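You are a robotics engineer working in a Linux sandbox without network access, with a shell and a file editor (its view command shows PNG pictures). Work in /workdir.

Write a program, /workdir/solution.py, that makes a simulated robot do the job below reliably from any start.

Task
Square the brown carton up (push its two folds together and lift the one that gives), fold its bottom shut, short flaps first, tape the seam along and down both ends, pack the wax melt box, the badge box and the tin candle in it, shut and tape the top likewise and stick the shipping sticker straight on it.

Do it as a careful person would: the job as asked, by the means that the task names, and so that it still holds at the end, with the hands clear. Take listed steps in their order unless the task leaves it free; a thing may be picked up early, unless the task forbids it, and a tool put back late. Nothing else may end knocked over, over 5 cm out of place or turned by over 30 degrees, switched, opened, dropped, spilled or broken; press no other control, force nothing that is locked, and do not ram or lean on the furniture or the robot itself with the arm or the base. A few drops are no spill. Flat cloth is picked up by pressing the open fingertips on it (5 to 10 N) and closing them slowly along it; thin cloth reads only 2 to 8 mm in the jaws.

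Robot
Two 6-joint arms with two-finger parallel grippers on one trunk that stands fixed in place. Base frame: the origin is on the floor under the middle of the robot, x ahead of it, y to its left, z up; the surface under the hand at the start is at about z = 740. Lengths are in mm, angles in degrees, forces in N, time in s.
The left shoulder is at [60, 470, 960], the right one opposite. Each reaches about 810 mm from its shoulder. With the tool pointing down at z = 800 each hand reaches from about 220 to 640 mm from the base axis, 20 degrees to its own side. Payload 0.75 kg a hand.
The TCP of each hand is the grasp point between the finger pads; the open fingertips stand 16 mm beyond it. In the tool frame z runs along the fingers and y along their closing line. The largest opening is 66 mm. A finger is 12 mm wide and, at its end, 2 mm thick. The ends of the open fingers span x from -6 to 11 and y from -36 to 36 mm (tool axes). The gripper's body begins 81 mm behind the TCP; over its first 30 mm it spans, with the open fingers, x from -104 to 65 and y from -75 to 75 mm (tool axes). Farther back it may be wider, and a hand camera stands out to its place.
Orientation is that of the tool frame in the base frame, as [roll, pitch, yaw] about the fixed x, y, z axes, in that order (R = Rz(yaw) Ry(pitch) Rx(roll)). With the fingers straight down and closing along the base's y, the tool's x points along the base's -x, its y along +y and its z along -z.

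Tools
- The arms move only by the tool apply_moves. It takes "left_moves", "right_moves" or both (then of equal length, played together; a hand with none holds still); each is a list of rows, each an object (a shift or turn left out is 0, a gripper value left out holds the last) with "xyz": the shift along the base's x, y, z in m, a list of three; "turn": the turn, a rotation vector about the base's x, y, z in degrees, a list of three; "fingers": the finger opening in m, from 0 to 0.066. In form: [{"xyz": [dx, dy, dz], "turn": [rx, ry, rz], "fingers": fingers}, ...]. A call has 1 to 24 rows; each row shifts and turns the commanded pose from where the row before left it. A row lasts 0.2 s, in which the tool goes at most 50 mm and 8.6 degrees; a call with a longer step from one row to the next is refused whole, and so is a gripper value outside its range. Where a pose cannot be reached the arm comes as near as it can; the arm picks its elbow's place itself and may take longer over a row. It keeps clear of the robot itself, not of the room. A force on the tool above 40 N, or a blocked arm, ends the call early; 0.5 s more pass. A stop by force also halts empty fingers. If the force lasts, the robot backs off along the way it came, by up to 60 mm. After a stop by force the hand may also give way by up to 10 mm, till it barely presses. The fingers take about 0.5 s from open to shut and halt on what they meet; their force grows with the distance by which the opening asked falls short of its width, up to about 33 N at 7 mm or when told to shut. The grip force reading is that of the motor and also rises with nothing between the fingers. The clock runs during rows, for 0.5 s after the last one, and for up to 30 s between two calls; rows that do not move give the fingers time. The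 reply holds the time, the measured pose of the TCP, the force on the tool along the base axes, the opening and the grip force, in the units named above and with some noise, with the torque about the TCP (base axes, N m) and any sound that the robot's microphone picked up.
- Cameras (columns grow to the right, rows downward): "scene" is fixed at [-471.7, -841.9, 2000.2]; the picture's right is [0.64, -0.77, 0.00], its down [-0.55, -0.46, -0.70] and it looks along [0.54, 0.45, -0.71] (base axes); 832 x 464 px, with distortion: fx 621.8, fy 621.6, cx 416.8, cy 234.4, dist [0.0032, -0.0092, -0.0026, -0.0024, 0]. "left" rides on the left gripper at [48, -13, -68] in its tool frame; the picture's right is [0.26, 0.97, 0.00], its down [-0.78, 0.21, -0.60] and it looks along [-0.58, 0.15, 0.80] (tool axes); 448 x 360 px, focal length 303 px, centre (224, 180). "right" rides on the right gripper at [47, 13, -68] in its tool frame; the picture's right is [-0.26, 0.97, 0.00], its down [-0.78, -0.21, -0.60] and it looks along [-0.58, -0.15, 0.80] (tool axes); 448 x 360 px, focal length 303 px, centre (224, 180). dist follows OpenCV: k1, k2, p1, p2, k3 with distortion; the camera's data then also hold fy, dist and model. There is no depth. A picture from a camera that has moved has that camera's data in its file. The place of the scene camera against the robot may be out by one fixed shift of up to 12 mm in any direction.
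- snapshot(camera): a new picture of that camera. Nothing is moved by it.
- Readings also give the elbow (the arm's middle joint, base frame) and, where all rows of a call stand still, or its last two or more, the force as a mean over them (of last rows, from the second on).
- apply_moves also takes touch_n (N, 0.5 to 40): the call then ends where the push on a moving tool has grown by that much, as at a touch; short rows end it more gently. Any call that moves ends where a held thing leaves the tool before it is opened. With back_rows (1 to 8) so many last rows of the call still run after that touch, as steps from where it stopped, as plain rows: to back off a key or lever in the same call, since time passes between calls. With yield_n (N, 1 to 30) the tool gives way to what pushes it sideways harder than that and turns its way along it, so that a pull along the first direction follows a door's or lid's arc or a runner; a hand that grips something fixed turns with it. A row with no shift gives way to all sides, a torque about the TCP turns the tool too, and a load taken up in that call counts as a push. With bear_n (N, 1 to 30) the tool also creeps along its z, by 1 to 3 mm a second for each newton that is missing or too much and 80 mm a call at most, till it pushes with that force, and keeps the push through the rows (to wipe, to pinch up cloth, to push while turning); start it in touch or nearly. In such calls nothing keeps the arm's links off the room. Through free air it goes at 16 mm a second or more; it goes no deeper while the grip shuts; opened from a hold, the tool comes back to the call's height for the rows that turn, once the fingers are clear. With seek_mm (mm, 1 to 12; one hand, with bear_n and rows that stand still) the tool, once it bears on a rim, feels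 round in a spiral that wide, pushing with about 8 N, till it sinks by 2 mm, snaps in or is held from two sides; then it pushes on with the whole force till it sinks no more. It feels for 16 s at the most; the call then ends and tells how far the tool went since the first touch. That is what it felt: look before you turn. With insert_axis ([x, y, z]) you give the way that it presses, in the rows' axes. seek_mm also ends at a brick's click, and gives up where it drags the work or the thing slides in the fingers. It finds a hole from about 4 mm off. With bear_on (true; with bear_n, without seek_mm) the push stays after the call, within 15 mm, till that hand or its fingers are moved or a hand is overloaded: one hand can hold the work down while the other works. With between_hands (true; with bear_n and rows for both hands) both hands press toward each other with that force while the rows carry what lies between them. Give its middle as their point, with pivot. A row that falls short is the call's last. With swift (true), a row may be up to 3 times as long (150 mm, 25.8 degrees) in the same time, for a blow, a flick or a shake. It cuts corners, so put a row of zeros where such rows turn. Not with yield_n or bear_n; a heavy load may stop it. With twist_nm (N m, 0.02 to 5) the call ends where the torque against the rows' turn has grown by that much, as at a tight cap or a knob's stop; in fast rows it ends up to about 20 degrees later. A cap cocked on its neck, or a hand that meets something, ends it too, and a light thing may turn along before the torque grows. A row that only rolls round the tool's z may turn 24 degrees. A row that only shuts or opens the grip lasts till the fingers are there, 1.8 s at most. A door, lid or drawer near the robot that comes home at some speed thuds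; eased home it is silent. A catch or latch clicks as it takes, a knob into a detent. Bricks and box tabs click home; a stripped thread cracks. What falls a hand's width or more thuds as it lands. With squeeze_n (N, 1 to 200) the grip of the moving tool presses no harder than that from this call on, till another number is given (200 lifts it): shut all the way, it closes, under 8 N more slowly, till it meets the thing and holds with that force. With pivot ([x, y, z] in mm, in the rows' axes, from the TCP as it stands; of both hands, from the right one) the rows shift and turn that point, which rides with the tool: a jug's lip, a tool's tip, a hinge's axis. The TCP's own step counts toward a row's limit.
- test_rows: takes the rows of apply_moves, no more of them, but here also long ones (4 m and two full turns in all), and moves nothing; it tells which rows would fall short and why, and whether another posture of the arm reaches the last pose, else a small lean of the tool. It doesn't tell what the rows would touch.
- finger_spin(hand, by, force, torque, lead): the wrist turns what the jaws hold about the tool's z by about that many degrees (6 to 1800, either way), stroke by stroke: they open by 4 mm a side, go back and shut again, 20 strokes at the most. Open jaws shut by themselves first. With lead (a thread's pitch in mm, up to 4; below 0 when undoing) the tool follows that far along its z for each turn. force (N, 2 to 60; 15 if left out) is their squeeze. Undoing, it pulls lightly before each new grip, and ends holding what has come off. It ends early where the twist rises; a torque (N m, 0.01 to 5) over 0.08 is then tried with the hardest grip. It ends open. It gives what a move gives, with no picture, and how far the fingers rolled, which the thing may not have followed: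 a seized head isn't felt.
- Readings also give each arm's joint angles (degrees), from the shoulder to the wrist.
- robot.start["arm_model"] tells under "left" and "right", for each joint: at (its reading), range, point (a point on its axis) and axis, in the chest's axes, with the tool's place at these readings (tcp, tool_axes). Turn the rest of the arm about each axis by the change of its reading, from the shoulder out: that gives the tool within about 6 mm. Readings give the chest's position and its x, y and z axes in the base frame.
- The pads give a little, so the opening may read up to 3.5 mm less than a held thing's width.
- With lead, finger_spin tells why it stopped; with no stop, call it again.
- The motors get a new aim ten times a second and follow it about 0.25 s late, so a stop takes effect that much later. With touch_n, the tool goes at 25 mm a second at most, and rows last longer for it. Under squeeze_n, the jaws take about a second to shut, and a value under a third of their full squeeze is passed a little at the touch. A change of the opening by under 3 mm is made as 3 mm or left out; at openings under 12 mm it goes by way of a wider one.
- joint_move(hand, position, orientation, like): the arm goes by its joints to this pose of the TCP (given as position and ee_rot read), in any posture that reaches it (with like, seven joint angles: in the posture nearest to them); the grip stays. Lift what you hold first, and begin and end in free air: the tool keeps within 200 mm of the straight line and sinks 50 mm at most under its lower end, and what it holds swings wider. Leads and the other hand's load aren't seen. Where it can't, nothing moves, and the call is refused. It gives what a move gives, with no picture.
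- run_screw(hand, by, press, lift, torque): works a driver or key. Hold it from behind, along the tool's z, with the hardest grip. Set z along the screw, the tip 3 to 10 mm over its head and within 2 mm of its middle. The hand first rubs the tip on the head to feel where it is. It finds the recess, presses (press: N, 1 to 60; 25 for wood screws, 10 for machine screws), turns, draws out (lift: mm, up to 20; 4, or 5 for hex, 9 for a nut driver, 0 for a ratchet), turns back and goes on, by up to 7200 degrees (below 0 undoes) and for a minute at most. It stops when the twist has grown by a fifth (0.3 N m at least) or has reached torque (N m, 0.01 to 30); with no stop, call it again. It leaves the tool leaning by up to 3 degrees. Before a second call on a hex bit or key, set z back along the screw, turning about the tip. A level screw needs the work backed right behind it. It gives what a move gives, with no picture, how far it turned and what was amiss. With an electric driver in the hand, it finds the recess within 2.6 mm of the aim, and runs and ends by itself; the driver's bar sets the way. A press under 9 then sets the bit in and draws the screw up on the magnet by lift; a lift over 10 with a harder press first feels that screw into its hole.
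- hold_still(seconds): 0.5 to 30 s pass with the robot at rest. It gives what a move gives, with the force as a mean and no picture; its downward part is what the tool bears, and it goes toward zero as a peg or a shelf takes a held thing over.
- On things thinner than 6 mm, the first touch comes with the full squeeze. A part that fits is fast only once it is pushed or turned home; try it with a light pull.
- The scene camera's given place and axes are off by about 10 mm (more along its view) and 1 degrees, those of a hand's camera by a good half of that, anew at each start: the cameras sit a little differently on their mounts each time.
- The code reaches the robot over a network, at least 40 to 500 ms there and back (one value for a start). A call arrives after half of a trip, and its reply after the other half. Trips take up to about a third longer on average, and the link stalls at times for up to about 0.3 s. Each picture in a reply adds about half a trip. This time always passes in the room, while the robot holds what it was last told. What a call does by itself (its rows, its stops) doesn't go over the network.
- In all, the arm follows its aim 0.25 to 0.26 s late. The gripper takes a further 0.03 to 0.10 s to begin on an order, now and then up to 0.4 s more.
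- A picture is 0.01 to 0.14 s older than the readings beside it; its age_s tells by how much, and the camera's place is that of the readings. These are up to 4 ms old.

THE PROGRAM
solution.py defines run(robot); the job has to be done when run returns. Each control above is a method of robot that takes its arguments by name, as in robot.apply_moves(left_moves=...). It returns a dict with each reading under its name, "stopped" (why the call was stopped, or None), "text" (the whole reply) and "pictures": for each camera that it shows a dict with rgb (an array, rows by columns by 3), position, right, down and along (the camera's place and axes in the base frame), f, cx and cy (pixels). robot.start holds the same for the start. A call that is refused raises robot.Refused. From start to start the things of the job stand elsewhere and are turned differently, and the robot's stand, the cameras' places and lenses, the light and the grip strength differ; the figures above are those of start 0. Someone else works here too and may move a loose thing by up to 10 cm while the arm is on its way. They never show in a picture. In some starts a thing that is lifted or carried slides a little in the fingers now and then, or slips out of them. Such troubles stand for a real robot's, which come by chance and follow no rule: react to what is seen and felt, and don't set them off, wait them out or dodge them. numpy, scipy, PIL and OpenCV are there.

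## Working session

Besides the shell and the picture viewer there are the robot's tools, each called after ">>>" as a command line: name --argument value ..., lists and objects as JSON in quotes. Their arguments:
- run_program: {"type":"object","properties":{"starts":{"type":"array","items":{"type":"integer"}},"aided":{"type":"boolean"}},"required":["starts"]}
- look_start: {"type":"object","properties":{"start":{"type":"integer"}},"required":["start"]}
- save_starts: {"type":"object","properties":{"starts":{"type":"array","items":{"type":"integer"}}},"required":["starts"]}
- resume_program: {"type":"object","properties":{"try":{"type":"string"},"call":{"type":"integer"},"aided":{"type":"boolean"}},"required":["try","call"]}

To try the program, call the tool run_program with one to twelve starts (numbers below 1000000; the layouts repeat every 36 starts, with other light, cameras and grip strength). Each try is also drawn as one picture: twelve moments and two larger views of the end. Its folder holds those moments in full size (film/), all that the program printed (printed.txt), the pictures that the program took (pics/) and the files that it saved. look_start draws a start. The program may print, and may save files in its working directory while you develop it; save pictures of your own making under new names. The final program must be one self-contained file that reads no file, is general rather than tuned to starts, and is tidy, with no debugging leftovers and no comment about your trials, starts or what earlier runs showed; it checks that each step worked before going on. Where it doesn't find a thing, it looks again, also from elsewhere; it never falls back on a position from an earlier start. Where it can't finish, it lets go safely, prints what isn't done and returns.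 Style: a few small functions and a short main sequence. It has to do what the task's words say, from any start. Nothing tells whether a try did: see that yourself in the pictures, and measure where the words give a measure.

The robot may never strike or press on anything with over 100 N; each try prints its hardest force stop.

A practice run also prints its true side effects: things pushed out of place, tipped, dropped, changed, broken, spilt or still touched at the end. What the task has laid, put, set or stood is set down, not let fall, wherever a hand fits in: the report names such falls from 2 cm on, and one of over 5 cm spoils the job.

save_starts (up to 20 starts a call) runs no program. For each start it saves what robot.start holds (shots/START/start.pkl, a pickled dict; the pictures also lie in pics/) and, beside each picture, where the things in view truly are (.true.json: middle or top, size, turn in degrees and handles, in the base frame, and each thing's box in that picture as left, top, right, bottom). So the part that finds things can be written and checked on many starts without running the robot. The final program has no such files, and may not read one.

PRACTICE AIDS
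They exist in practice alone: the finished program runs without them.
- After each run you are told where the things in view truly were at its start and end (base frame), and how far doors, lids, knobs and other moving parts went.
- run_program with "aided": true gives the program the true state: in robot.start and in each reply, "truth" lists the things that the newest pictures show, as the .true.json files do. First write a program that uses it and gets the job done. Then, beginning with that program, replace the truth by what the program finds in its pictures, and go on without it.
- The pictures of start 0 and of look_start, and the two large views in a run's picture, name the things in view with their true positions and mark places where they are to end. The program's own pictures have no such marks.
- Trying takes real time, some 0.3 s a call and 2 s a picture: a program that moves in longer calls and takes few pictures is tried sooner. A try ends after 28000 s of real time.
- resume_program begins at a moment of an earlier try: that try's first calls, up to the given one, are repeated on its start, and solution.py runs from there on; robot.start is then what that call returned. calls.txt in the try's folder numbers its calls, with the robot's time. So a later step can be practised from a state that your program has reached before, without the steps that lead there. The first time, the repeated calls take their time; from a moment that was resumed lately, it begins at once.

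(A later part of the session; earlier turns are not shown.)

```bash
cd /workdir; cat src/p5*.py src/p6*.py
```

```text
# ---------------------------------------------------------------- looking

def look(rig, arm, eye, target, rolls=range(0, 360, 20)):
    """Aims the arm's camera from eye at target, with the nearest of the rolls; gives its picture, if it can."""
    level = frame(target - eye, np.cross(target - eye, UP))
    cameras = [Pose(eye, level @ rotation(roll * UP) @ rotation(-6 * X)) for roll in rolls]
    poses = [camera.carry(arm.mount.inverse()) for camera in cameras]
    options = [q for pose in poses for q in arm.postures(pose) if arm.follow([pose], q)[0] > 8]
    if not options:
        return []
    rig.jump(arm, min(options, key=lambda q: abs(q - arm.q).max()))
    return [rig.view(arm)]


def look_over_table(rig, x=340):
    views = []
    for arm, y in zip(rig.arms[:1] * 2 + rig.arms[1:] * 2, (30, 280, -220, -520)):
        views += look(rig, arm, vec(x, y, 1130), vec(420, y, TABLE))
    return views + [rig.view()]


def survey(rig):
    """Calibrates the arms and cameras on the leaflet's print; gives pictures of the whole table."""
    views = []
    for arm in rig.arms:
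        views += look(rig, arm, vec(300, 420 * arm.side - 100, 1150), vec(700, -150, 850), [0])
    views.append(rig.view())
    leaflet = np.median(calibrate(rig, views), axis=0)
    for arm in rig.arms:
        for back, aside, height, roll in ((380, 60, 1100, 0), (400, 130, 1200, 90), (330, 200, 1060, 180),
                                          (380, 100, 1030, 270), (300, 260, 1130, 45), (420, 220, 1090, -70)):
            eye = vec(max(leaflet[0] - back, 280), np.clip(leaflet[1], -200, 0) + aside * arm.side, height)
            views += look(rig, arm, eye, leaflet, [roll - 20, roll, roll + 20])
        views += look(rig, arm, arm.home + 100 * UP, vec(400, -100, TABLE))
    table = look_over_table(rig)
    calibrate(rig, views + table)
    for arm in (None, *rig.arms):
        own = [view for view in views + table if view.arm is arm]
        rig.table_tones[arm] = table_tone(own)
        if arm:
            arm.finger_mask = np.float32(cv2.blur(np.min([paint(view)["dark"] for view in own], axis=0), (7, 7)) > .15)
    return table + [view for view in views if view.arm and view.camera.R[2, 2] < -.6]


class Job:
    """The robot and what it knows of the things on the table."""

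    def __init__(self, robot):
        self.rig = Rig(robot)
        self.goods = (Thing("wax melt box", ("yellow",), (100, 52, 32)),
                      Thing("badge box", ("pink", "rose"), (75, 50, 28)),
                      Thing("tin candle", ("teal",), (54, 54, 36), 45, [drum(15 * UP, 27, 6)]))
        self.gun = Thing("tape gun", ("red", "pink", "rose", "tape"), (306, 125, 58), 360,
                         [drum(vec(33, 9, 2), 52.7, 49), block(vec(-91, -17, 2), (128, 19, 27))])
        sticker = block(vec(-26, 0, 37.5), (114, 76, .2))
        self.feeder = Thing("sticker", ("white",), (118, 120, 75), 180, [sticker], [sticker, block(ZERO, (118, 120, 75))])
        self.packed, self.carton, self.guesses, self.views, self.gun_place = [], None, [], [], None

    def obstacles(self, but):
        """What a hand must keep clear of when it takes one of the goods."""
        things = [thing for thing in (self.feeder, *self.goods) if thing is not but and thing not in self.packed]
        solids = [solid for thing in things for solid in placed(thing.pose, thing.solids)]
        return cKDTree(cloud(solids + self.carton.parts() + [ROBOT_FRONT]))

    def room(self, slabs):
        """How far the slabs keep from the label feeder and the tape gun."""
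        solids = [solid for thing in (self.feeder, self.gun) for solid in placed(thing.pose, thing.solids)]
        return gap(cKDTree(cloud(solids)), slabs)

    def clear_place(self, places, sweep):
        """The first of the places where there is room for what sweep(place) takes up."""
        return choose(places, lambda place: self.room(sweep(place)), 14)

    def find(self, thing):
        """Looks for a thing where it was last seen, then all over the table."""
        rig, place = self.rig, thing.pose and thing.pose.p
        if thing.pose:
            arm = rig.left if place[1] > -100 else rig.right
            eye = place + (arm.home - place) * min(1, 130 / norm((arm.home - place)[:2]))
            if thing.locate(look(rig, arm, vec(min(eye[0], 430), eye[1], 1110), place) + [rig.view()]):
                return
        if not any(thing.locate(look_over_table(rig, x)) for x in (340, 270, 400)):
            raise Trouble(f"the {thing.name} is nowhere to be seen")

    def expect(self, *outcomes):
        """Tells what the carton will be like if the coming moves work."""
        self.guesses = [*outcomes, self.carton]

    def see_carton(self):
        """The carton as it is now; it is looked at again if the hands have been at it."""
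        rig = self.rig
        for eye_x in (340, 260, 420) if self.guesses else ():
            target = self.guesses[0].pose.p
            self.views = [view for arm in rig.arms for view in look(rig, arm, vec(eye_x, arm.home[1] + 40 * arm.side, 1130), target)]
            self.views.append(rig.view())
            carton, quality = fit_carton(self.views, self.guesses)
            if quality < .6:
                x, y, _ = spot(self.views, ("card",), carton.pose.p[2] - TABLE, 150)
                shifted = [guess.put((x, y, guess.angle + turn)) for guess in self.guesses for turn in (0, -40, 40, 90)]
                carton, quality = fit_carton(self.views, shifted)
            if quality >= .6:
                self.carton, self.guesses = carton, []
                break
        if self.guesses:
            raise Trouble("the carton is not in a state that is recognised")
        return self.carton

    def check_carton(self, views):
        self.expect()
        carton, quality = fit_carton(views, [self.carton])
        if quality < .4 or not carton.is_at(self.carton[:3], 14, 7):
            raise Trouble("the carton has been moved")

    def approach(self, paths, outcome):
        """Takes the hands to the start of their paths and makes sure that the carton has stayed meanwhile."""
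        self.expect()
        self.rig.enter(paths)
        self.check_carton([self.rig.view(arm) for arm in (None, *paths)])
        self.expect(outcome)

    def repeat(self, step, *args, tries=4):
        """Runs a step, which looks first and tells if all is as it should be already, until it does tell so."""
        trouble = "it did not work"
        for _ in range(tries + 1):
            try:
                if step(self, *args):
                    return
            except Trouble as error:
                trouble = error
                self.rig.back_off(*self.rig.arms)
        raise Trouble(trouble)


def find_everything(job):
    views = survey(job.rig)
    for thing in (*job.goods, job.gun, job.feeder):
        if not thing.locate(views):
            job.find(thing)
    job.gun_place = job.gun.pose
    for x in (270, 400, None):
        job.carton, quality = find_flat_carton(views)
        if quality > .6:
            return
        views = x and look_over_table(job.rig, x)
    raise Trouble("the carton is nowhere to be seen")


# ---------------------------------------------------------------- the goods

PACKING = {  # its place along the seam and above the floor, the hand's lean, and the grip's offset to the leaning side
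    "wax melt box": (46, 0, 18, 24), "badge box": (-48, 0, 7, -26), "tin candle": (2, 32, 16, 0)}
PARKING = [(x, y) for y in range(185, 400, 35) for x in range(265, 520 if y > 310 else 450, 35)]
HANDING_OVER = [(x, y) for y in (0, 50, -50) for x in (310, 370, 260)]


def carrying_path(good, start, turn, lean, offset, way):
    """From above the good to above the end of the way, whose x axes point to the side that the hand leans to."""
    grasp = Pose((offset - 10 * sind(lean)) * X + (good.size[2] / 2 - 14) * UP, frame(leaning(X, lean), X))
    pick = start.carry(Pose(ZERO, rotation(turn * UP))).carry(grasp)
    way = [pose.carry(grasp) for pose in way]
    over = pick.moved(max(100, way[0].p[2] - pick.p[2] - 20) * UP)
    return [pick.moved(100 * UP).opened(OPEN), pick, over, *way]


def packed_pose(good, carton):
    along, height = PACKING[good.name][:2]
    return on_table(*carton.at(along, 0, 0)[:2], carton.angle + 180, 2 * BOARD + height + good.size[2] / 2)


def packing_paths(good, start, carton):
    along, height, lean, offset = PACKING[good.name]
    end = packed_pose(good, carton)
    inside = end.moved(-10 * (along > 20) * carton.u)
    over = inside.moved((185 - height) * UP)
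    way = [over.moved(170 * Y), over, inside.moved(30 * UP), end.moved(12 * UP), end.moved(-1.5 * UP)]
    return [carrying_path(good, start, turn, lean, offset, way) for turn in range(0, 360, good.period)]


def leeway(arm, path, obstacles, tight=None):
    """The lesser of the hand's room at the pick, or at the tight poses, and the arm's ease along the path."""
    room = min(gap(obstacles, placed(pose, HAND_PARTS)) for pose in tight or path[1:2])
    return min(room, arm.best_posture(path)[0]) if room > 4 else room - 50


def carry(job, arm, good, path):
    rig, before = job.rig, good.pose
    rig.enter({arm: path})
    if not good.locate([rig.view(arm), rig.view()]):
        raise Trouble(f"the {good.name} has been moved")
    shift, turn = good.pose.p - before.p, norm(rotvec(good.pose.R @ before.R.T))
    if norm(shift) > 12 or turn > 7 and good.period > 90:
        raise Trouble(f"the {good.name} has been moved")
    rig.go(arm, path[1].moved(shift + 40 * UP), free=True)
    rig.go(arm, path[1].moved(shift), step=15)
    rig.take_hold(arm, good.size[1], squeeze=12)
    rig.go(arm, *path[2:-2], step=25, free=True)
    rig.check_hold(arm, good.size[1])
    rig.go(arm, *path[-2:], step=6)
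    rig.grip(arm, good.size[1] + 10)
    rig.go(arm, *path[-2:2:-1], step=25)
    rig.leave(arm)


def park(job, good):
    """Puts it out of the carton's way, where the left hand can take it later; the right hand may pass it on."""
    job.find(good)
    left, right = job.rig.arms
    obstacles = job.obstacles(but=good)
    carton = Carton(*PACKING_PLACES[0], stance="upright")

    def readiness(pose):
        return max(leeway(left, path, obstacles) for path in packing_paths(good, pose, carton))

    if good.pose.p[1] > 160 and readiness(good.pose) >= 7:
        return True
    options = []
    for arm, places in ((left, PARKING), (right, HANDING_OVER)):
        ends = [good.lying(x, y, side) for x, y in sorted(places, key=lambda xy: norm(good.pose.p[:2] - xy))
                for side in (180, 135 * arm.side, 90 * arm.side)]
        roomy = (end for end in ends if gap(obstacles, placed(end, good.solids)) > 25)
        ends = list(itertools.islice((end for end in roomy if arm is right or readiness(end) >= 10), 4))
        options += [(arm, end, carrying_path(good, good.pose, turn, lean, 0,
                                             [end.moved(height * UP) for height in (100, 12, -1.5)]))
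                    for lean in (0, 15, 30, 45) for end in ends for turn in range(0, 360, good.period)]
    arm, end, path = choose(options, lambda option: min(leeway(option[0], option[2], obstacles),
                                                        gap(obstacles, placed(option[2][-1], HAND_PARTS))), 8)
    carry(job, arm, good, path)
    good.pose = end


def is_packed(job, good):
    carton = job.carton
    views = look(job.rig, job.rig.left, carton.at(-25, 0, 240), carton.pose.p)
    inside = packed_pose(good, carton)
    numbers, quality = best_fit(lambda n: placed(nudge(inside, vec(*n[:2], 0, 0, 0, n[2])), good.parts), [ZERO],
                                (20, 20, 20), views, good.colours)
    return quality > .3


def pack(job, good):
    left = job.rig.left
    if good in job.packed:
        if is_packed(job, good):
            return True
        job.packed.remove(good)
    job.repeat(drag, PACKING_PLACES)
    job.find(good)
    obstacles = job.obstacles(but=good)
    path = choose(packing_paths(good, good.pose, job.carton), lambda path: leeway(left, path, obstacles), 12)
    job.packed.append(good)
    job.expect()
    carry(job, left, good, path)
```

```bash
cd /workdir; cat src/p7*.py
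```

```text
# ---------------------------------------------------------------- erecting the carton

SETTING_TIME = 15
DEEPEST = 150
SQUARING_PLACES = [(375 - 5 * k, -280 - 11 * k, -90) for k in range(8)]
STANDING_PLACES = [(345 - 10 * k, -120 - 5 * k, -62) for k in range(4)]
PACKING_PLACES = [(315 - x, -60 - y, -62) for y in (0, 10, 20, 30) for x in (0, 12)]
SEALING_PLACES = [(378 - 1.6 * k, -110 - 12 * k, 2 - .4 * k) for k in range(6)]


def slide_flat(job):
    """Draws the flat carton, under two pressing fingertips, to where both hands reach its folds."""
    rig, arm, carton = job.rig, job.rig.right, job.see_carton()

    def sheared(place):
        return Carton(place[0], place[1] + 128, place[2], 135).parts()

    place = job.clear_place(SQUARING_PLACES, sheared)
    if carton.skew > 45 or carton.is_at(place, 14, 5):
        return True
    aside = [carton.put((max(carton.x, 410), place[1], carton.angle))] if abs(wrap(carton.angle - place[2])) > 40 else []

    def path_at(along, across):
        way = [Pose(c.at(along, across, 6), frame(-UP, -c.w), OPEN) for c in [carton, *aside, carton.put(place)]]
        return [way[0].moved(above), *way, way[-1].moved(above)]

    above = (80 + 150 * sind(carton.skew)) * UP
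    path = arm.easiest([path_at(30, -20), path_at(80, -40), path_at(125, -40)])
    job.approach({arm: path}, carton.put(place))
    rig.go(arm, path[1].moved(10 * UP), step=20, free=carton.skew < 8)
    rig.touch_table([arm])
    level = (arm.pose.p[2] - path[1].p[2]) * UP
    rig.go(arm, *[pose.moved(level).pushing(-9 * UP) for pose in path[1:-1]], step=20, turn=5)
    rig.go(arm, path[-2].moved(level), path[-1])
    rig.leave(arm)


def seat_on_folds(job, carton):
    """Sets the shut fingertips against both folds, each at the height of its crease, and pushes them together."""
    rig, (left, right), u = job.rig, job.rig.arms, carton.u
    corner = carton.at(-105 - 75 * cosd(carton.skew), 0, 0)
    folds = {left: corner - u, right: corner + 361 * u}
    rise = {left: 1.9 * UP, right: 6.5 * UP + 150 * (slope(u, carton.skew) - slope(u, 2)) * (carton.skew > 8)}

    def path_at(arm, lean):
        beside = Pose(folds[arm] - 13 * arm.side * u, frame(leaning(-arm.side * u, lean), arm.side * carton.w), 0)
        return [beside.moved(80 * UP).opened(OPEN), beside.moved(10 * UP)]

    paths = {arm: arm.easiest([path_at(arm, lean) for lean in (28, 32, 36)]) for arm in rig.arms}
    job.approach(paths, carton.squared())
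    job.guesses += [carton.squared(60), carton.squared(25)]
    rig.move({arm: [path[0].opened(0)] * 2 + path[1:] for arm, path in paths.items()}, free=True)
    heights = rig.touch_table(rig.arms)
    seats = {arm: Pose(folds[arm] + (heights[arm] - TABLE) * UP + rise[arm], arm.goal.R) for arm in rig.arms}
    trim = {arm: ZERO for arm in rig.arms}
    for _ in range(4):
        rig.move({arm: [seat.moved(-16 * arm.side * u + 8 * UP), seat.moved(-8 * arm.side * u + trim[arm]),
                        seat.moved(trim[arm]).pushing(3 * arm.side * u)] for arm, seat in seats.items()}, step=5)
        errors = {arm: seat.p[2] - arm.pose.p[2] for arm, seat in seats.items()}
        if max(map(abs, errors.values())) < .8:
            break
        trim = {arm: trim[arm] + .7 * errors[arm] * UP for arm in rig.arms}
    seats = {arm: seat._replace(p=arm.pose.p) for arm, seat in seats.items()}
    rig.move({arm: [seat.pushing(np.interp(carton.skew, (8, 35), (19, 8)) * arm.side * u)] for arm, seat in seats.items()})
    return seats[left], seats[right]


def seat_on_roof(job, carton):
    """For a carton that is nearly square: the left fingertips back its lower fold, the right ones press on its roof."""
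    rig, (left, right), u, shear = job.rig, job.rig.arms, carton.u, 75 * cosd(carton.skew)
    stop = Pose(carton.at(-109 - shear, 0, 7), frame(leaning(-u, 41), carton.w), 0)
    seat = Pose(carton.at(70 + shear, 0, 150 * sind(carton.skew) + 2 * BOARD), frame(-UP, -carton.w), 0)
    paths = {left: [stop.moved(-40 * u + 90 * UP).opened(OPEN), stop.moved(-15 * u)],
             right: [seat.moved(80 * UP).opened(OPEN), seat.moved(15 * UP)]}
    job.approach(paths, carton.squared())
    rig.move({arm: [path[0].opened(0)] * 4 + path[1:] for arm, path in paths.items()}, free=True)
    rig.move({left: [stop], right: [seat.pushing(-5 * UP)]}, step=5)
    return stop._replace(p=left.pose.p), seat._replace(p=right.pose.p)


def square_up(job):
    """Lifts the fold that gives while pushing both together, and on past square, since the creases spring back.

    The left hand backs the carton as long as there is room for it; then the right one presses it to the table.
    """
    if job.see_carton().skew > 82:
        return True
    job.repeat(slide_flat)
    rig, (left, right), carton = job.rig, job.rig.arms, job.carton
    stop, seat = (seat_on_folds if carton.skew < 60 else seat_on_roof)(job, carton)
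    u, first = carton.u, carton.skew if carton.skew > 8 else 2
    pivot, length = seat.moved(-150 * slope(u, first)), 150
    ducked = stop._replace(R=frame(leaning(-u, 41), carton.w))
    for angle in [a for a in (6, 10, 16, *range(24, 113, 8), 122, 132) if a > first]:
        push = (np.interp(angle, (2, 35, 95, 130), (0, 2.5, 2.5, 5)) * slope(u, angle + 90)
                - np.interp(angle, (8, 35, 65, 85, 96, 104, 112, 130), (20, 12, 10, 16, 13, 8, 6, 4)) * slope(u, angle))
        paths = {right: [pivot.moved(length * slope(u, angle)).pushing(push)]}
        if angle < 90:
            paths[left] = [stop.towards(ducked, np.interp(angle, (30, 70), (0, 1))).pushing(-(push @ u) * u)]
        elif left.goal.p[2] < TABLE + 50:
            rig.go(left, ducked, ducked.moved(-8 * u + 10 * UP), ducked.moved(-20 * u + 60 * UP), ducked.moved(-90 * u + 180 * UP))
        rig.move(paths, step=6)
        length -= .6 * right.lag @ slope(u, angle)
        if abs(length - 150) > 12:
            raise Trouble("the fold did not give")
    rig.wait(SETTING_TIME)
    rig.go(right, *[pivot.moved((length + 3) * slope(u, angle)) for angle in (125, 112, 100, 88, 76)], step=8)
    rig.go(right, right.goal.moved(40 * u + 40 * UP))
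    rig.leave(left, right)


def stand_on_end(job):
    """Pinches the bottom flap of the lying carton's roof and swings the carton up, to stand on its top flaps."""
    rig, arm, carton = job.rig, job.rig.left, job.see_carton()
    if carton.stance == "inverted":
        return True
    place = job.clear_place(STANDING_PLACES, lambda place: Carton(*place, stance="inverted").parts())
    depth = 75 * sind(carton.skew) + BOARD / 2
    fingers = frame(vec(sind(50), 0, -cosd(50)), -X)

    def swing(part, lift):
        x, y, angle = carton[:3] + part * (vec(*place) - carton[:3])
        tilt = 90 * part
        body = on_table(x, y, angle, 126 * sind(tilt) + (depth + BOARD / 2) * cosd(tilt) + lift)
        pinch = vec(75 * cosd(carton.skew) - 28, depth + 6 * min(1, 5 * part), 102)
        return body.carry(Pose(ZERO, rotation((90 - tilt) * X))).carry(Pose(pinch, rotation(-max(7, 25 - tilt) * X) @ fingers))

    way = [swing(part, 20 * min(1, 3 * part)) for part in np.linspace(0, 1, 10)] + [swing(1, -1)]
    before = way[0].moved(-55 * way[0].R[:, 2]).opened(60)
    job.approach({arm: [before.moved(70 * UP), before, *way]}, Carton(*place, stance="inverted"))
    rig.go(arm, before, free=True)
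    rig.go(arm, way[0].opened(40), step=15)
    rig.take_hold(arm, BOARD)
    rig.go(arm, *way[1:-1], step=20, turn=6)
    rig.go(arm, way[-1], step=5)
    rig.grip(arm, 28)
    rig.go(arm, way[-1].moved(60 * UP), step=20)
    rig.leave(arm)


# ---------------------------------------------------------------- the flaps

def on_flap(carton, out, angle, radius, distance):
    """A point that far from the hinge and off the outer face of the upper flap on one side, bent in by the angle."""
    long = abs(out @ carton.w) > .5
    hinge = carton.pose.p + (HALF_WIDTH * out + LONG_HINGE * UP if long else HALF_LENGTH * out + SHORT_HINGE * UP)
    return hinge + radius * slope(out, angle + 90) + distance * slope(out, angle)


def drag(job, places):
    """Takes the carton by its right long flap and draws it to the first of the places that is clear."""
    rig, arm, carton = job.rig, job.rig.right, job.see_carton()
    place = job.clear_place(places, lambda place: carton.put(place).parts())
    if carton.is_at(place, 12, 4):
        return True
    stops = [carton.put(carton[:3] + part * (vec(*place) - carton[:3])) for part in np.linspace(0, 1, 5)]
    for k in (1, 2, 3):
        shifts = [(*stops[k].at(0, -aside, 0)[:2], stops[k].angle) for aside in (0, 10, 20, 30)]
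        stops[k] = carton.put(job.clear_place(shifts, lambda place: carton.put(place).parts()))

    def path_with(tilt, side):
        way = [Pose(on_flap(c, -c.w, c.right, 52, 0) + 1.5 * tilt * c.u,
                    frame(-slope(-c.w, c.right + 90) * cosd(tilt) - c.u * sind(tilt), side * c.u)) for c in stops]
        return [way[0].moved(-60 * way[0].R[:, 2]).opened(50), *way, way[-1].moved(-50 * way[-1].R[:, 2])]

    path = arm.easiest(path_with(tilt, side) for tilt in (0, 20, 35) for side in (-1, 1))
    job.approach({arm: path}, carton.put(place))
    rig.go(arm, path[1], step=20, free=True)
    rig.take_hold(arm, BOARD)
    rig.go(arm, *[pose.moved(3 * UP) for pose in path[1:-1]], path[-2], step=15, turn=5)
    rig.grip(arm, 40)
    rig.go(arm, path[-1], step=20)
    rig.leave(arm)


def bend(job, sides, first, last, stance, outcome):
    """Bends two opposite flaps at once, each with shut fingertips, and holds them till the creases have set.

    stance(angle) gives the fingertips' distance from the hinge and the hand's lean.
    """
    rig, carton, way = job.rig, job.carton, np.sign(last - first)
    angles = np.linspace(first, last, int(abs(last - first) / 11) + 2)
    back = np.linspace(last, first + .3 * (last - first), 6)

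    def path_with(out, roll, lower):
        def tip(angle, distance):
            radius, lean = stance(angle)
            axes = frame(leaning(out, lean + lower), -out) @ rotation(roll * UP)
            return Pose(on_flap(carton, out, angle, radius, way * distance), axes, 0)

        return [tip(first, 22).moved(70 * UP).opened(OPEN), tip(first, 22), *[tip(angle, 5) for angle in angles],
                *[tip(angle, 8) for angle in back], tip(back[-1], 8).moved(80 * UP)]

    paths = {arm: arm.easiest(path_with(out, roll, lower) for lower in (0, 5, 10) for roll in (0, 25, -25))
             for arm, out in sides.items()}
    job.approach(paths, outcome)
    rig.move({arm: [path[0].opened(0)] * 3 + path[1:2] for arm, path in paths.items()}, step=25, free=True)
    extra = {arm: 0 for arm in sides}
    for k in [*range(len(angles)), len(angles) - 1]:
        inward = {arm: -way * slope(out, angles[k]) for arm, out in sides.items()}
        push = min(7, abs(angles[k] - first) / 2)
        rig.move({arm: [paths[arm][2 + k].pushing((push + extra[arm]) * inward[arm])] for arm in sides}, step=8)
        lags = {arm: arm.lag @ inward[arm] for arm in sides}
        extra = {arm: np.clip(extra[arm] + .3 * lags[arm], -4, 7) for arm in sides}
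        if max(lags.values()) > 14:
            raise Trouble("a flap is jammed")
    rig.wait(SETTING_TIME)
    rig.move({arm: path[2 + len(angles):] for arm, path in paths.items()}, step=10)
    rig.leave(*sides)


def fold_short_flaps(job):
    """They go well past level, so that they spring back to about level."""
    carton = job.see_carton()
    bend(job, {job.rig.left: -carton.u, job.rig.right: carton.u}, min(carton.near, carton.far, 40), DEEPEST,
         lambda angle: (np.interp(angle, (40, 80), (55, 42)), np.interp(angle, (70, 140), (35, 6))),
         carton._replace(near=88, far=88))
    return True


def fold_long_flaps(job):
    carton = job.see_carton()
    bend(job, {arm: arm.side * carton.w for arm in job.rig.arms}, min(carton.left, carton.right), 88,
         lambda angle: (58, max(35, 14 - angle)), carton._replace(left=52, right=52))


def shut_flaps(job, places):
    """Folds the short flaps at one of the places, then the long ones where they can be taped."""
    carton = job.see_carton()
    if min(carton.left, carton.right) > 44:
        return True
    if max(carton.left, carton.right) < 30:
        job.repeat(drag, places)
        job.repeat(fold_short_flaps)
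    job.repeat(drag, SEALING_PLACES)
    fold_long_flaps(job)
```

```bash
cd /workdir; cat src/p8_*.py src/p8b*.py src/p9*.py
```

```text
# ---------------------------------------------------------------- the tape gun

GUN_PARKING = on_table(420, -650, 5, 29)
GUN_GRASP = Pose(vec(-43.5, -17, -19), frame(-UP, -X))
ROLLER = vec(141.5, -50.5, 0)
GUN_OUTLINE = np.vstack([drum(ROLLER - UP, 12.5, 56), drum(vec(33, 9, -1), 53.5, 56),
                         [(-45, -32, -29), (-45, 22, -29), (-152, -17, -15)]])
# The roller's place along the seam and over the top, the gun's pitch, and the push along the seam and upwards.
UP_THE_FAR_END = [(120.5, -50, 90, -3, 0), (120.5, -50, 90, -9, 0), (120.5, -30, 90, -9, 0), (120.5, -12, 88, -9, 0),
                  (120.5, -1, 85, -9, -1), (120.5, 7, 78, -5, -1), (114, 15, 70, -1.5, -.5), (102, 15, 66, 0, 0),
                  (98, 13, 66, 0, -7), (90, 13, 66, 0, -11), (76, 13, 66, 0, -11), (62, 13, 66, 0, -11)]
ALONG_AND_DOWN = [(40, 13, 60, 0, -11), (10, 13, 54, 0, -11), (-20, 13, 48, 0, -11), (-50, 13, 42, 0, -11),
                  (-80, 13, 38, 0, -11), (-100, 13, 36, 0, -11), (-120, 12, 34, 0, -10), (-128, 12, 33, 0, -7),
                  (-130, 6, 33, 0, -2), (-128, -6, 33, 2, 0), (-126, -10, 33, 8, 0), (-126, -24, 33, 8, 0),
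                  (-126, -36, 33, 8, 0), (-126, -48, 33, 8, 0)]
CUTTING = [(-126, -46, pitch, 4, 0) for pitch in range(38, 67, 4)]


def grasp_gun(job, way):
    """Takes the lying gun by its handle, in a posture that can follow the way."""
    rig, arm, gun, before = job.rig, job.rig.right, job.gun, job.gun.pose
    rig.enter({arm: [before.carry(GUN_GRASP).moved(130 * UP).opened(OPEN), *way]})
    if not gun.locate([rig.view(arm), rig.view()]) or before.steps_to(gun.pose, 12, 6) > 1:
        raise Trouble("the tape gun has been moved")
    grasp = gun.pose.carry(GUN_GRASP).opened(50)
    rig.go(arm, grasp.moved(50 * UP), free=True)
    rig.go(arm, grasp, step=15)
    rig.take_hold(arm, 20)


def release_gun(job, place):
    rig, arm = job.rig, job.rig.right
    rig.grip(arm, 50)
    rig.go(arm, arm.goal.moved(110 * UP))
    rig.leave(arm)
    job.gun.pose = place


def slide_gun(job, place):
    job.find(job.gun)
    if job.gun.pose.steps_to(place, 25, 12) == 1:
        return True
    way = [job.gun.pose.carry(GUN_GRASP).moved(3 * UP), place.carry(GUN_GRASP).moved(3 * UP), place.carry(GUN_GRASP)]
    grasp_gun(job, way)
    job.rig.go(job.rig.right, *way, step=15, turn=4)
    release_gun(job, place)


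def upright_gun(roller, u, pitch):
    axes = frame(np.cross(u, UP), slope(u, -pitch))
    return Pose(roller - axes @ ROLLER, axes)


def raising(lying):
    """The gun's way to upright. Its nose stays on the table, since carried level it would swivel in the fingers."""
    hand, way = lying.carry(GUN_GRASP).p, []
    for part in np.linspace(0, 1, 11):
        axes = lying.towards(upright_gun(ZERO, heading(-55), 80), part).R
        x, y, _ = hand + part * vec(76, 124, 0) - axes @ GUN_GRASP.p
        lift = np.interp(part, (0, .25, .6, 1), (0, 2, 2, 32))
        way.append(Pose(vec(x, y, TABLE + lift - (GUN_OUTLINE @ axes[2]).min()), axes))
    return way


def rolling(carton, hold, along, height, pitch, forward=0, upward=0):
    """The hand's pose for the roller to press on the carton there."""
    gun = upright_gun(carton.at(along, 0, height), carton.u, pitch)
    return gun.carry(hold).pushing(forward * carton.u + upward * UP)


def bear_gun(arm, hold):
    arm.tool, arm.centre, arm.weight = *placed(hold.inverse(), [ROLLER, vec(26, 0, 0)]), 4


def see_hold(job, hold):
    """Measures how the gun really sits in the hand, and makes sure that the carton has stayed."""
    rig, gun = job.rig, job.rig.right.pose.carry(hold.inverse())
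    views = look(rig, rig.left, vec(380, 230, 1110), (gun.p + job.carton.pose.p) / 2) + [rig.view(rig.right), rig.view()]
    errors, quality = fit(lambda n: placed(nudge(gun, n), job.gun.parts), np.zeros(6), (4, 4, 4, 2, 4, 2), views,
                          job.gun.colours)
    job.check_carton(views)
    return nudge(gun, errors).inverse().carry(rig.right.pose) if quality > .4 else hold


def holding_paths(carton, lean):
    """The left hand first holds both long flaps down, then, out of the gun's way, only the carton."""
    back = heading(carton.angle + 150)
    across = Pose(carton.at(-40, 0, 4), frame(leaning(back, lean), back))
    aside = Pose(carton.at(-10, 58, 4), frame(leaning(carton.w, 50), -carton.w))
    return [across.moved(110 * UP + 70 * carton.w).opened(OPEN), across.moved(62 * UP),
            across.pushing(-8 * UP), across.pushing(-16 * UP),
            across, across.moved(30 * UP + 10 * carton.w), across.moved(40 * UP + 130 * carton.w), aside.moved(40 * UP),
            aside.pushing(-6 * UP), aside.pushing(-12 * UP)]


def run_gun(job, hold):
    """Rolls the tape up the far end, along the seam and down the near end, and tilts the gun there till it cuts."""
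    rig, (left, right), carton = job.rig, job.rig.arms, job.carton
    holding = left.easiest(holding_paths(carton, lean) for lean in (40, 45, 50))
    aside = 0

    def roll(*step):
        nonlocal aside
        rig.go(right, rolling(carton, hold, *step).moved(aside * carton.w), step=5, turn=3)
        aside -= .6 * (right.pose.p + right.pose.R @ right.tool - carton.pose.p) @ carton.w

    rig.enter({left: holding})
    rig.go(left, holding[1], free=True)
    rig.go(left, *holding[2:4], step=8)
    rig.go(right, rolling(carton, hold, 150, -50, 88), rolling(carton, hold, 135, -50, 88), step=15, free=True)
    rig.heard = ""
    for step in UP_THE_FAR_END:
        roll(*step)
    rig.go(left, *holding[4:8], step=25)
    rig.go(left, *holding[8:], step=8)
    for step in ALONG_AND_DOWN:
        roll(*step)
    for step in CUTTING:
        roll(*step)
        if "snap" in rig.heard:
            break


def lay_gun_down(job, way, hold):
    """From anywhere on the carton, back along the way that it was raised."""
    rig, (left, right), carton = job.rig, job.rig.arms, job.carton
    if right.opening > 12 and right.weight:
        roller = right.pose.p + right.pose.R @ right.tool
        off = right.pose.moved(30 * unit(roller - carton.pose.p))
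        if abs((roller - carton.pose.p) @ carton.w) < 60:
            above = off.moved(max(0, carton.at(0, 0, 60)[2] - roller[2]) * UP)
            rig.go(right, off, above, step=15)
            rig.back_off(left)
            rig.go(right, way[-2].carry(hold).moved(80 * UP), step=25)
        reached = np.argmin([norm(pose.carry(hold).p - right.goal.p) for pose in way[:-1]])
        rig.go(right, *[pose.carry(hold) for pose in way[reached::-1]], step=20, turn=5)
        right.drop_load()
        release_gun(job, way[0])


def is_taped(job):
    """Whether the pictures show tape all along the seam."""
    seam = np.array([job.carton.at(along, 0, 0) for along in range(-100, 101, 8)])
    shown = [sample(paint(view)["tape"], view.project(seam)) for view in job.views]
    return min(job.carton.left, job.carton.right) > 80 and np.max(shown, axis=0).min() > .5


def tape(job):
    rig, arm, carton = job.rig, job.rig.right, job.see_carton()
    if is_taped(job):
        return True
    job.repeat(slide_gun, GUN_PARKING)
    beside = upright_gun(carton.at(150, -170, -20), heading(carton.angle - 25), 90)
    way, hold = raising(job.gun.pose) + [beside, upright_gun(carton.at(150, 0, -20), carton.u, 88)], GUN_GRASP
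    grasp_gun(job, [pose.carry(hold) for pose in way[:2]])
    way[:11] = raising(job.gun.pose)
    bear_gun(arm, hold)
    try:
        rig.go(arm, *[pose.carry(hold) for pose in way[1:]], step=20, turn=5, free=True)
        hold = see_hold(job, hold)
        bear_gun(arm, hold)
        job.expect(carton._replace(left=90, right=90, near=90, far=90))
        run_gun(job, hold)
    finally:
        lay_gun_down(job, way, hold)


# ---------------------------------------------------------------- the shut carton

TURNING_PLACES = [(x, -110 - 20 * k, angle) for x, angle in ((330, 2), (315, 8)) for k in range(5)]


def clasping_paths(job, carton, place, turning):
    """Both hands' paths to hold the carton by its long sides and take it to the place, turned over or not."""
    def tips(arm, part, lift, off=0, push=9):
        x, y, angle = carton[:3] + part * (vec(*place) - carton[:3])
        turn, inward = 180 * part * turning, -arm.side * Y
        lean = 12 - turn / 7.5
        height = 108 * sind(turn) + max(126 * cosd(turn), -54 * cosd(turn)) if turning else carton.pose.p[2] - TABLE
        body = on_table(x, y, angle, height + lift).carry(Pose(ZERO, rotation(turn * Y)))
        hand = Pose(-(80 + off) * inward + (0 if turning else 32) * UP, frame(slope(inward, -lean), UP if turning else -UP))
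        return body.carry(hand).opened(OPEN).pushing(push * body.R @ inward)

    lift = 20 if turning else 5
    return {arm: [tips(arm, 0, 150, 50, 0), tips(arm, 0, 0, 20, 0), tips(arm, 0, 0, 0, 0), tips(arm, 0, 0),
                  *[tips(arm, part, lift) for part in np.linspace(0, 1, 13)],
                  tips(arm, 1, -3), tips(arm, 1, 0, 0, 0), tips(arm, 1, 0, 20, 0), tips(arm, 1, 170, 40, 0)]
            for arm in job.rig.arms}


def clasp(job, place, turning=False):
    rig, carton = job.rig, job.carton
    paths = clasping_paths(job, carton, place, turning)
    job.approach(paths, Carton(*place, stance="upright") if turning else carton.put(place))
    for first, last, step in ((1, 2, 30), (2, 4, 8), (4, -4, 20), (-4, -2, 8), (-2, None, 25)):
        rig.move({arm: path[first:last] for arm, path in paths.items()}, step=step, turn=6, free=first == 1)
    rig.leave(*rig.arms)


def turn_over(job):
    """Turns the carton end over end onto its taped bottom; first it is moved, if there is no room for that."""
    carton = job.see_carton()
    if carton.stance == "upright":
        return True

    def sweep(start, place):
        path = clasping_paths(job, start, place, True)[job.rig.left]
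        flared = Carton(*place, left=-70, right=-70, stance="upright")
        return [part for pose in path[1:-1] for part in placed(pose, HAND_PARTS)] + flared.parts()

    place = job.clear_place(TURNING_PLACES, lambda place: sweep(carton.put(place), place))
    clasp(job, place, turning=carton.is_at(place) or job.room(sweep(carton, place)) > 12)


def open_out(job):
    """Bends the long top flaps outwards, to make room for the hand."""
    carton = job.see_carton()
    if max(carton.left, carton.right) < -30:
        return True
    bend(job, {arm: arm.side * carton.w for arm in job.rig.arms}, max(carton.left, carton.right), -70,
         lambda angle: (58, 20), carton._replace(left=-42, right=-42))


# ---------------------------------------------------------------- the sticker

STICKER_ACROSS = 30
PEELING = [(0, 0), (-10, 3), (-30, 10), (-55, 30), (-80, 70), (-90, 130)]  # along the sticker, and up
LAYING = [(-25, 130), (-25, 85), (-25, 55), (-28, 45), (-34, 35), (-39, 25), (-42, 16), (-44, 9), (-45, 4)]
LETTING_GO = [(-49, 4), (-54, 5), (-60, 7), (-75, 13), (-100, 40), (-110, 120)]


def sticking_path(job, side, twist):
    """From the feeder to the carton; the fingers take the sticker's free end, straight on or over a corner."""
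    carton, axes = job.carton, frame(slope(X, -25), side * Y)
    grasp = Pose(-np.clip(twist, -26, 26) * Y, rotation(twist * slope(X, 65)) @ axes)
    peel = [job.feeder.pose.carry(Pose(vec(along * cosd(twist) ** 1.5 - 71, 0, 37.5 + up), np.eye(3))).carry(grasp)
            for along, up in PEELING]
    lay = [Pose(carton.at(along, STICKER_ACROSS, up), carton.pose.R @ rotation(5 * Y)).carry(grasp)
           for along, up in LAYING + LETTING_GO]
    before = peel[0].moved(-45 * peel[0].R[:, 2])
    return [before.moved(110 * UP).opened(OPEN), before.opened(30), *peel, *lay]


def sticker_on(job):
    """The sticker's place along and across the carton's top and its turn there, if it is seen."""
    carton = job.carton

    def shape(numbers):
        pose = Pose(carton.at(*numbers[:2], .5), rotation((carton.angle + numbers[2]) * UP))
        return placed(pose, [block(ZERO, (114, 76, .2))])

    numbers, quality = best_fit(shape, [(0, STICKER_ACROSS, 0)], (20, 20, 15), job.views, ("white",))
    return numbers if quality > .5 else None


def label(job):
    rig, (left, right), carton = job.rig, job.rig.arms, job.see_carton()
    if sticker_on(job) is not None:
        return True
    job.find(job.feeder)

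    obstacles = cKDTree(cloud(carton.parts() + [ROBOT_FRONT]))
    path = choose((sticking_path(job, side, twist) for twist in (0, -20, 20, -35, 35, -50, 50, -65, 65) for side in (1, -1)),
                  lambda path: leeway(left, path, obstacles, path[1:7]), 12)
    rig.enter({left: path})
    rig.go(left, path[1], free=True)
    rig.go(left, path[2], step=10, free=True)
    rig.grip(left, 0)
    rig.go(left, *path[3:9], step=12, free=True)
    lay, let_go = path[9:8 + len(LAYING)], path[8 + len(LAYING):]
    presses = [Pose(carton.at(along, STICKER_ACROSS, 1), frame(leaning(-carton.w, 25), carton.w)) for along in (26, 0, -22, -42, 40)]
    job.approach({right: [presses[0].moved(100 * UP - 110 * carton.w).opened(OPEN), *presses]}, carton)
    rig.go(left, lay[0], free=True)
    rig.go(left, *lay[1:], step=6)
    rig.go(right, presses[0].moved(40 * UP).opened(20), free=True)
    for k, press in enumerate(presses):
        rig.go(right, press.moved(12 * UP), press.pushing(-10 * UP), step=6)
        if k == 1:
            rig.grip(left, 10)
            rig.go(left, *let_go[:-1], step=6)
            rig.go(left, let_go[-1])
        rig.go(right, press.moved(12 * UP), step=6)
    rig.go(right, presses[-1].moved(100 * UP))
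    rig.leave(left, right)


# ---------------------------------------------------------------- the job

def clear_the_bench(job):
    job.repeat(slide_gun, GUN_PARKING)
    for good in sorted(job.goods, key=lambda good: norm(good.pose.p - job.rig.left.shoulder)):
        job.repeat(park, good)


def erect(job):
    job.repeat(square_up)


def stand(job):
    job.repeat(stand_on_end)


def shut_bottom(job):
    job.repeat(shut_flaps, STANDING_PLACES)


def tape_bottom(job):
    job.repeat(tape, tries=2)


def flip(job):
    job.repeat(turn_over)


def flare(job):
    job.repeat(open_out)


def fill(job):
    for good in job.goods:
        job.repeat(pack, good)


def shut_top(job):
    job.repeat(shut_flaps, PACKING_PLACES)


def tape_top(job):
    job.repeat(tape, tries=2)


def gun_back(job):
    job.repeat(slide_gun, job.gun_place)


def sticker(job):
    job.repeat(label)


STEPS = [find_everything, clear_the_bench, erect, stand, shut_bottom, tape_bottom, flip, flare, fill, shut_top, tape_top, gun_back, sticker]
```

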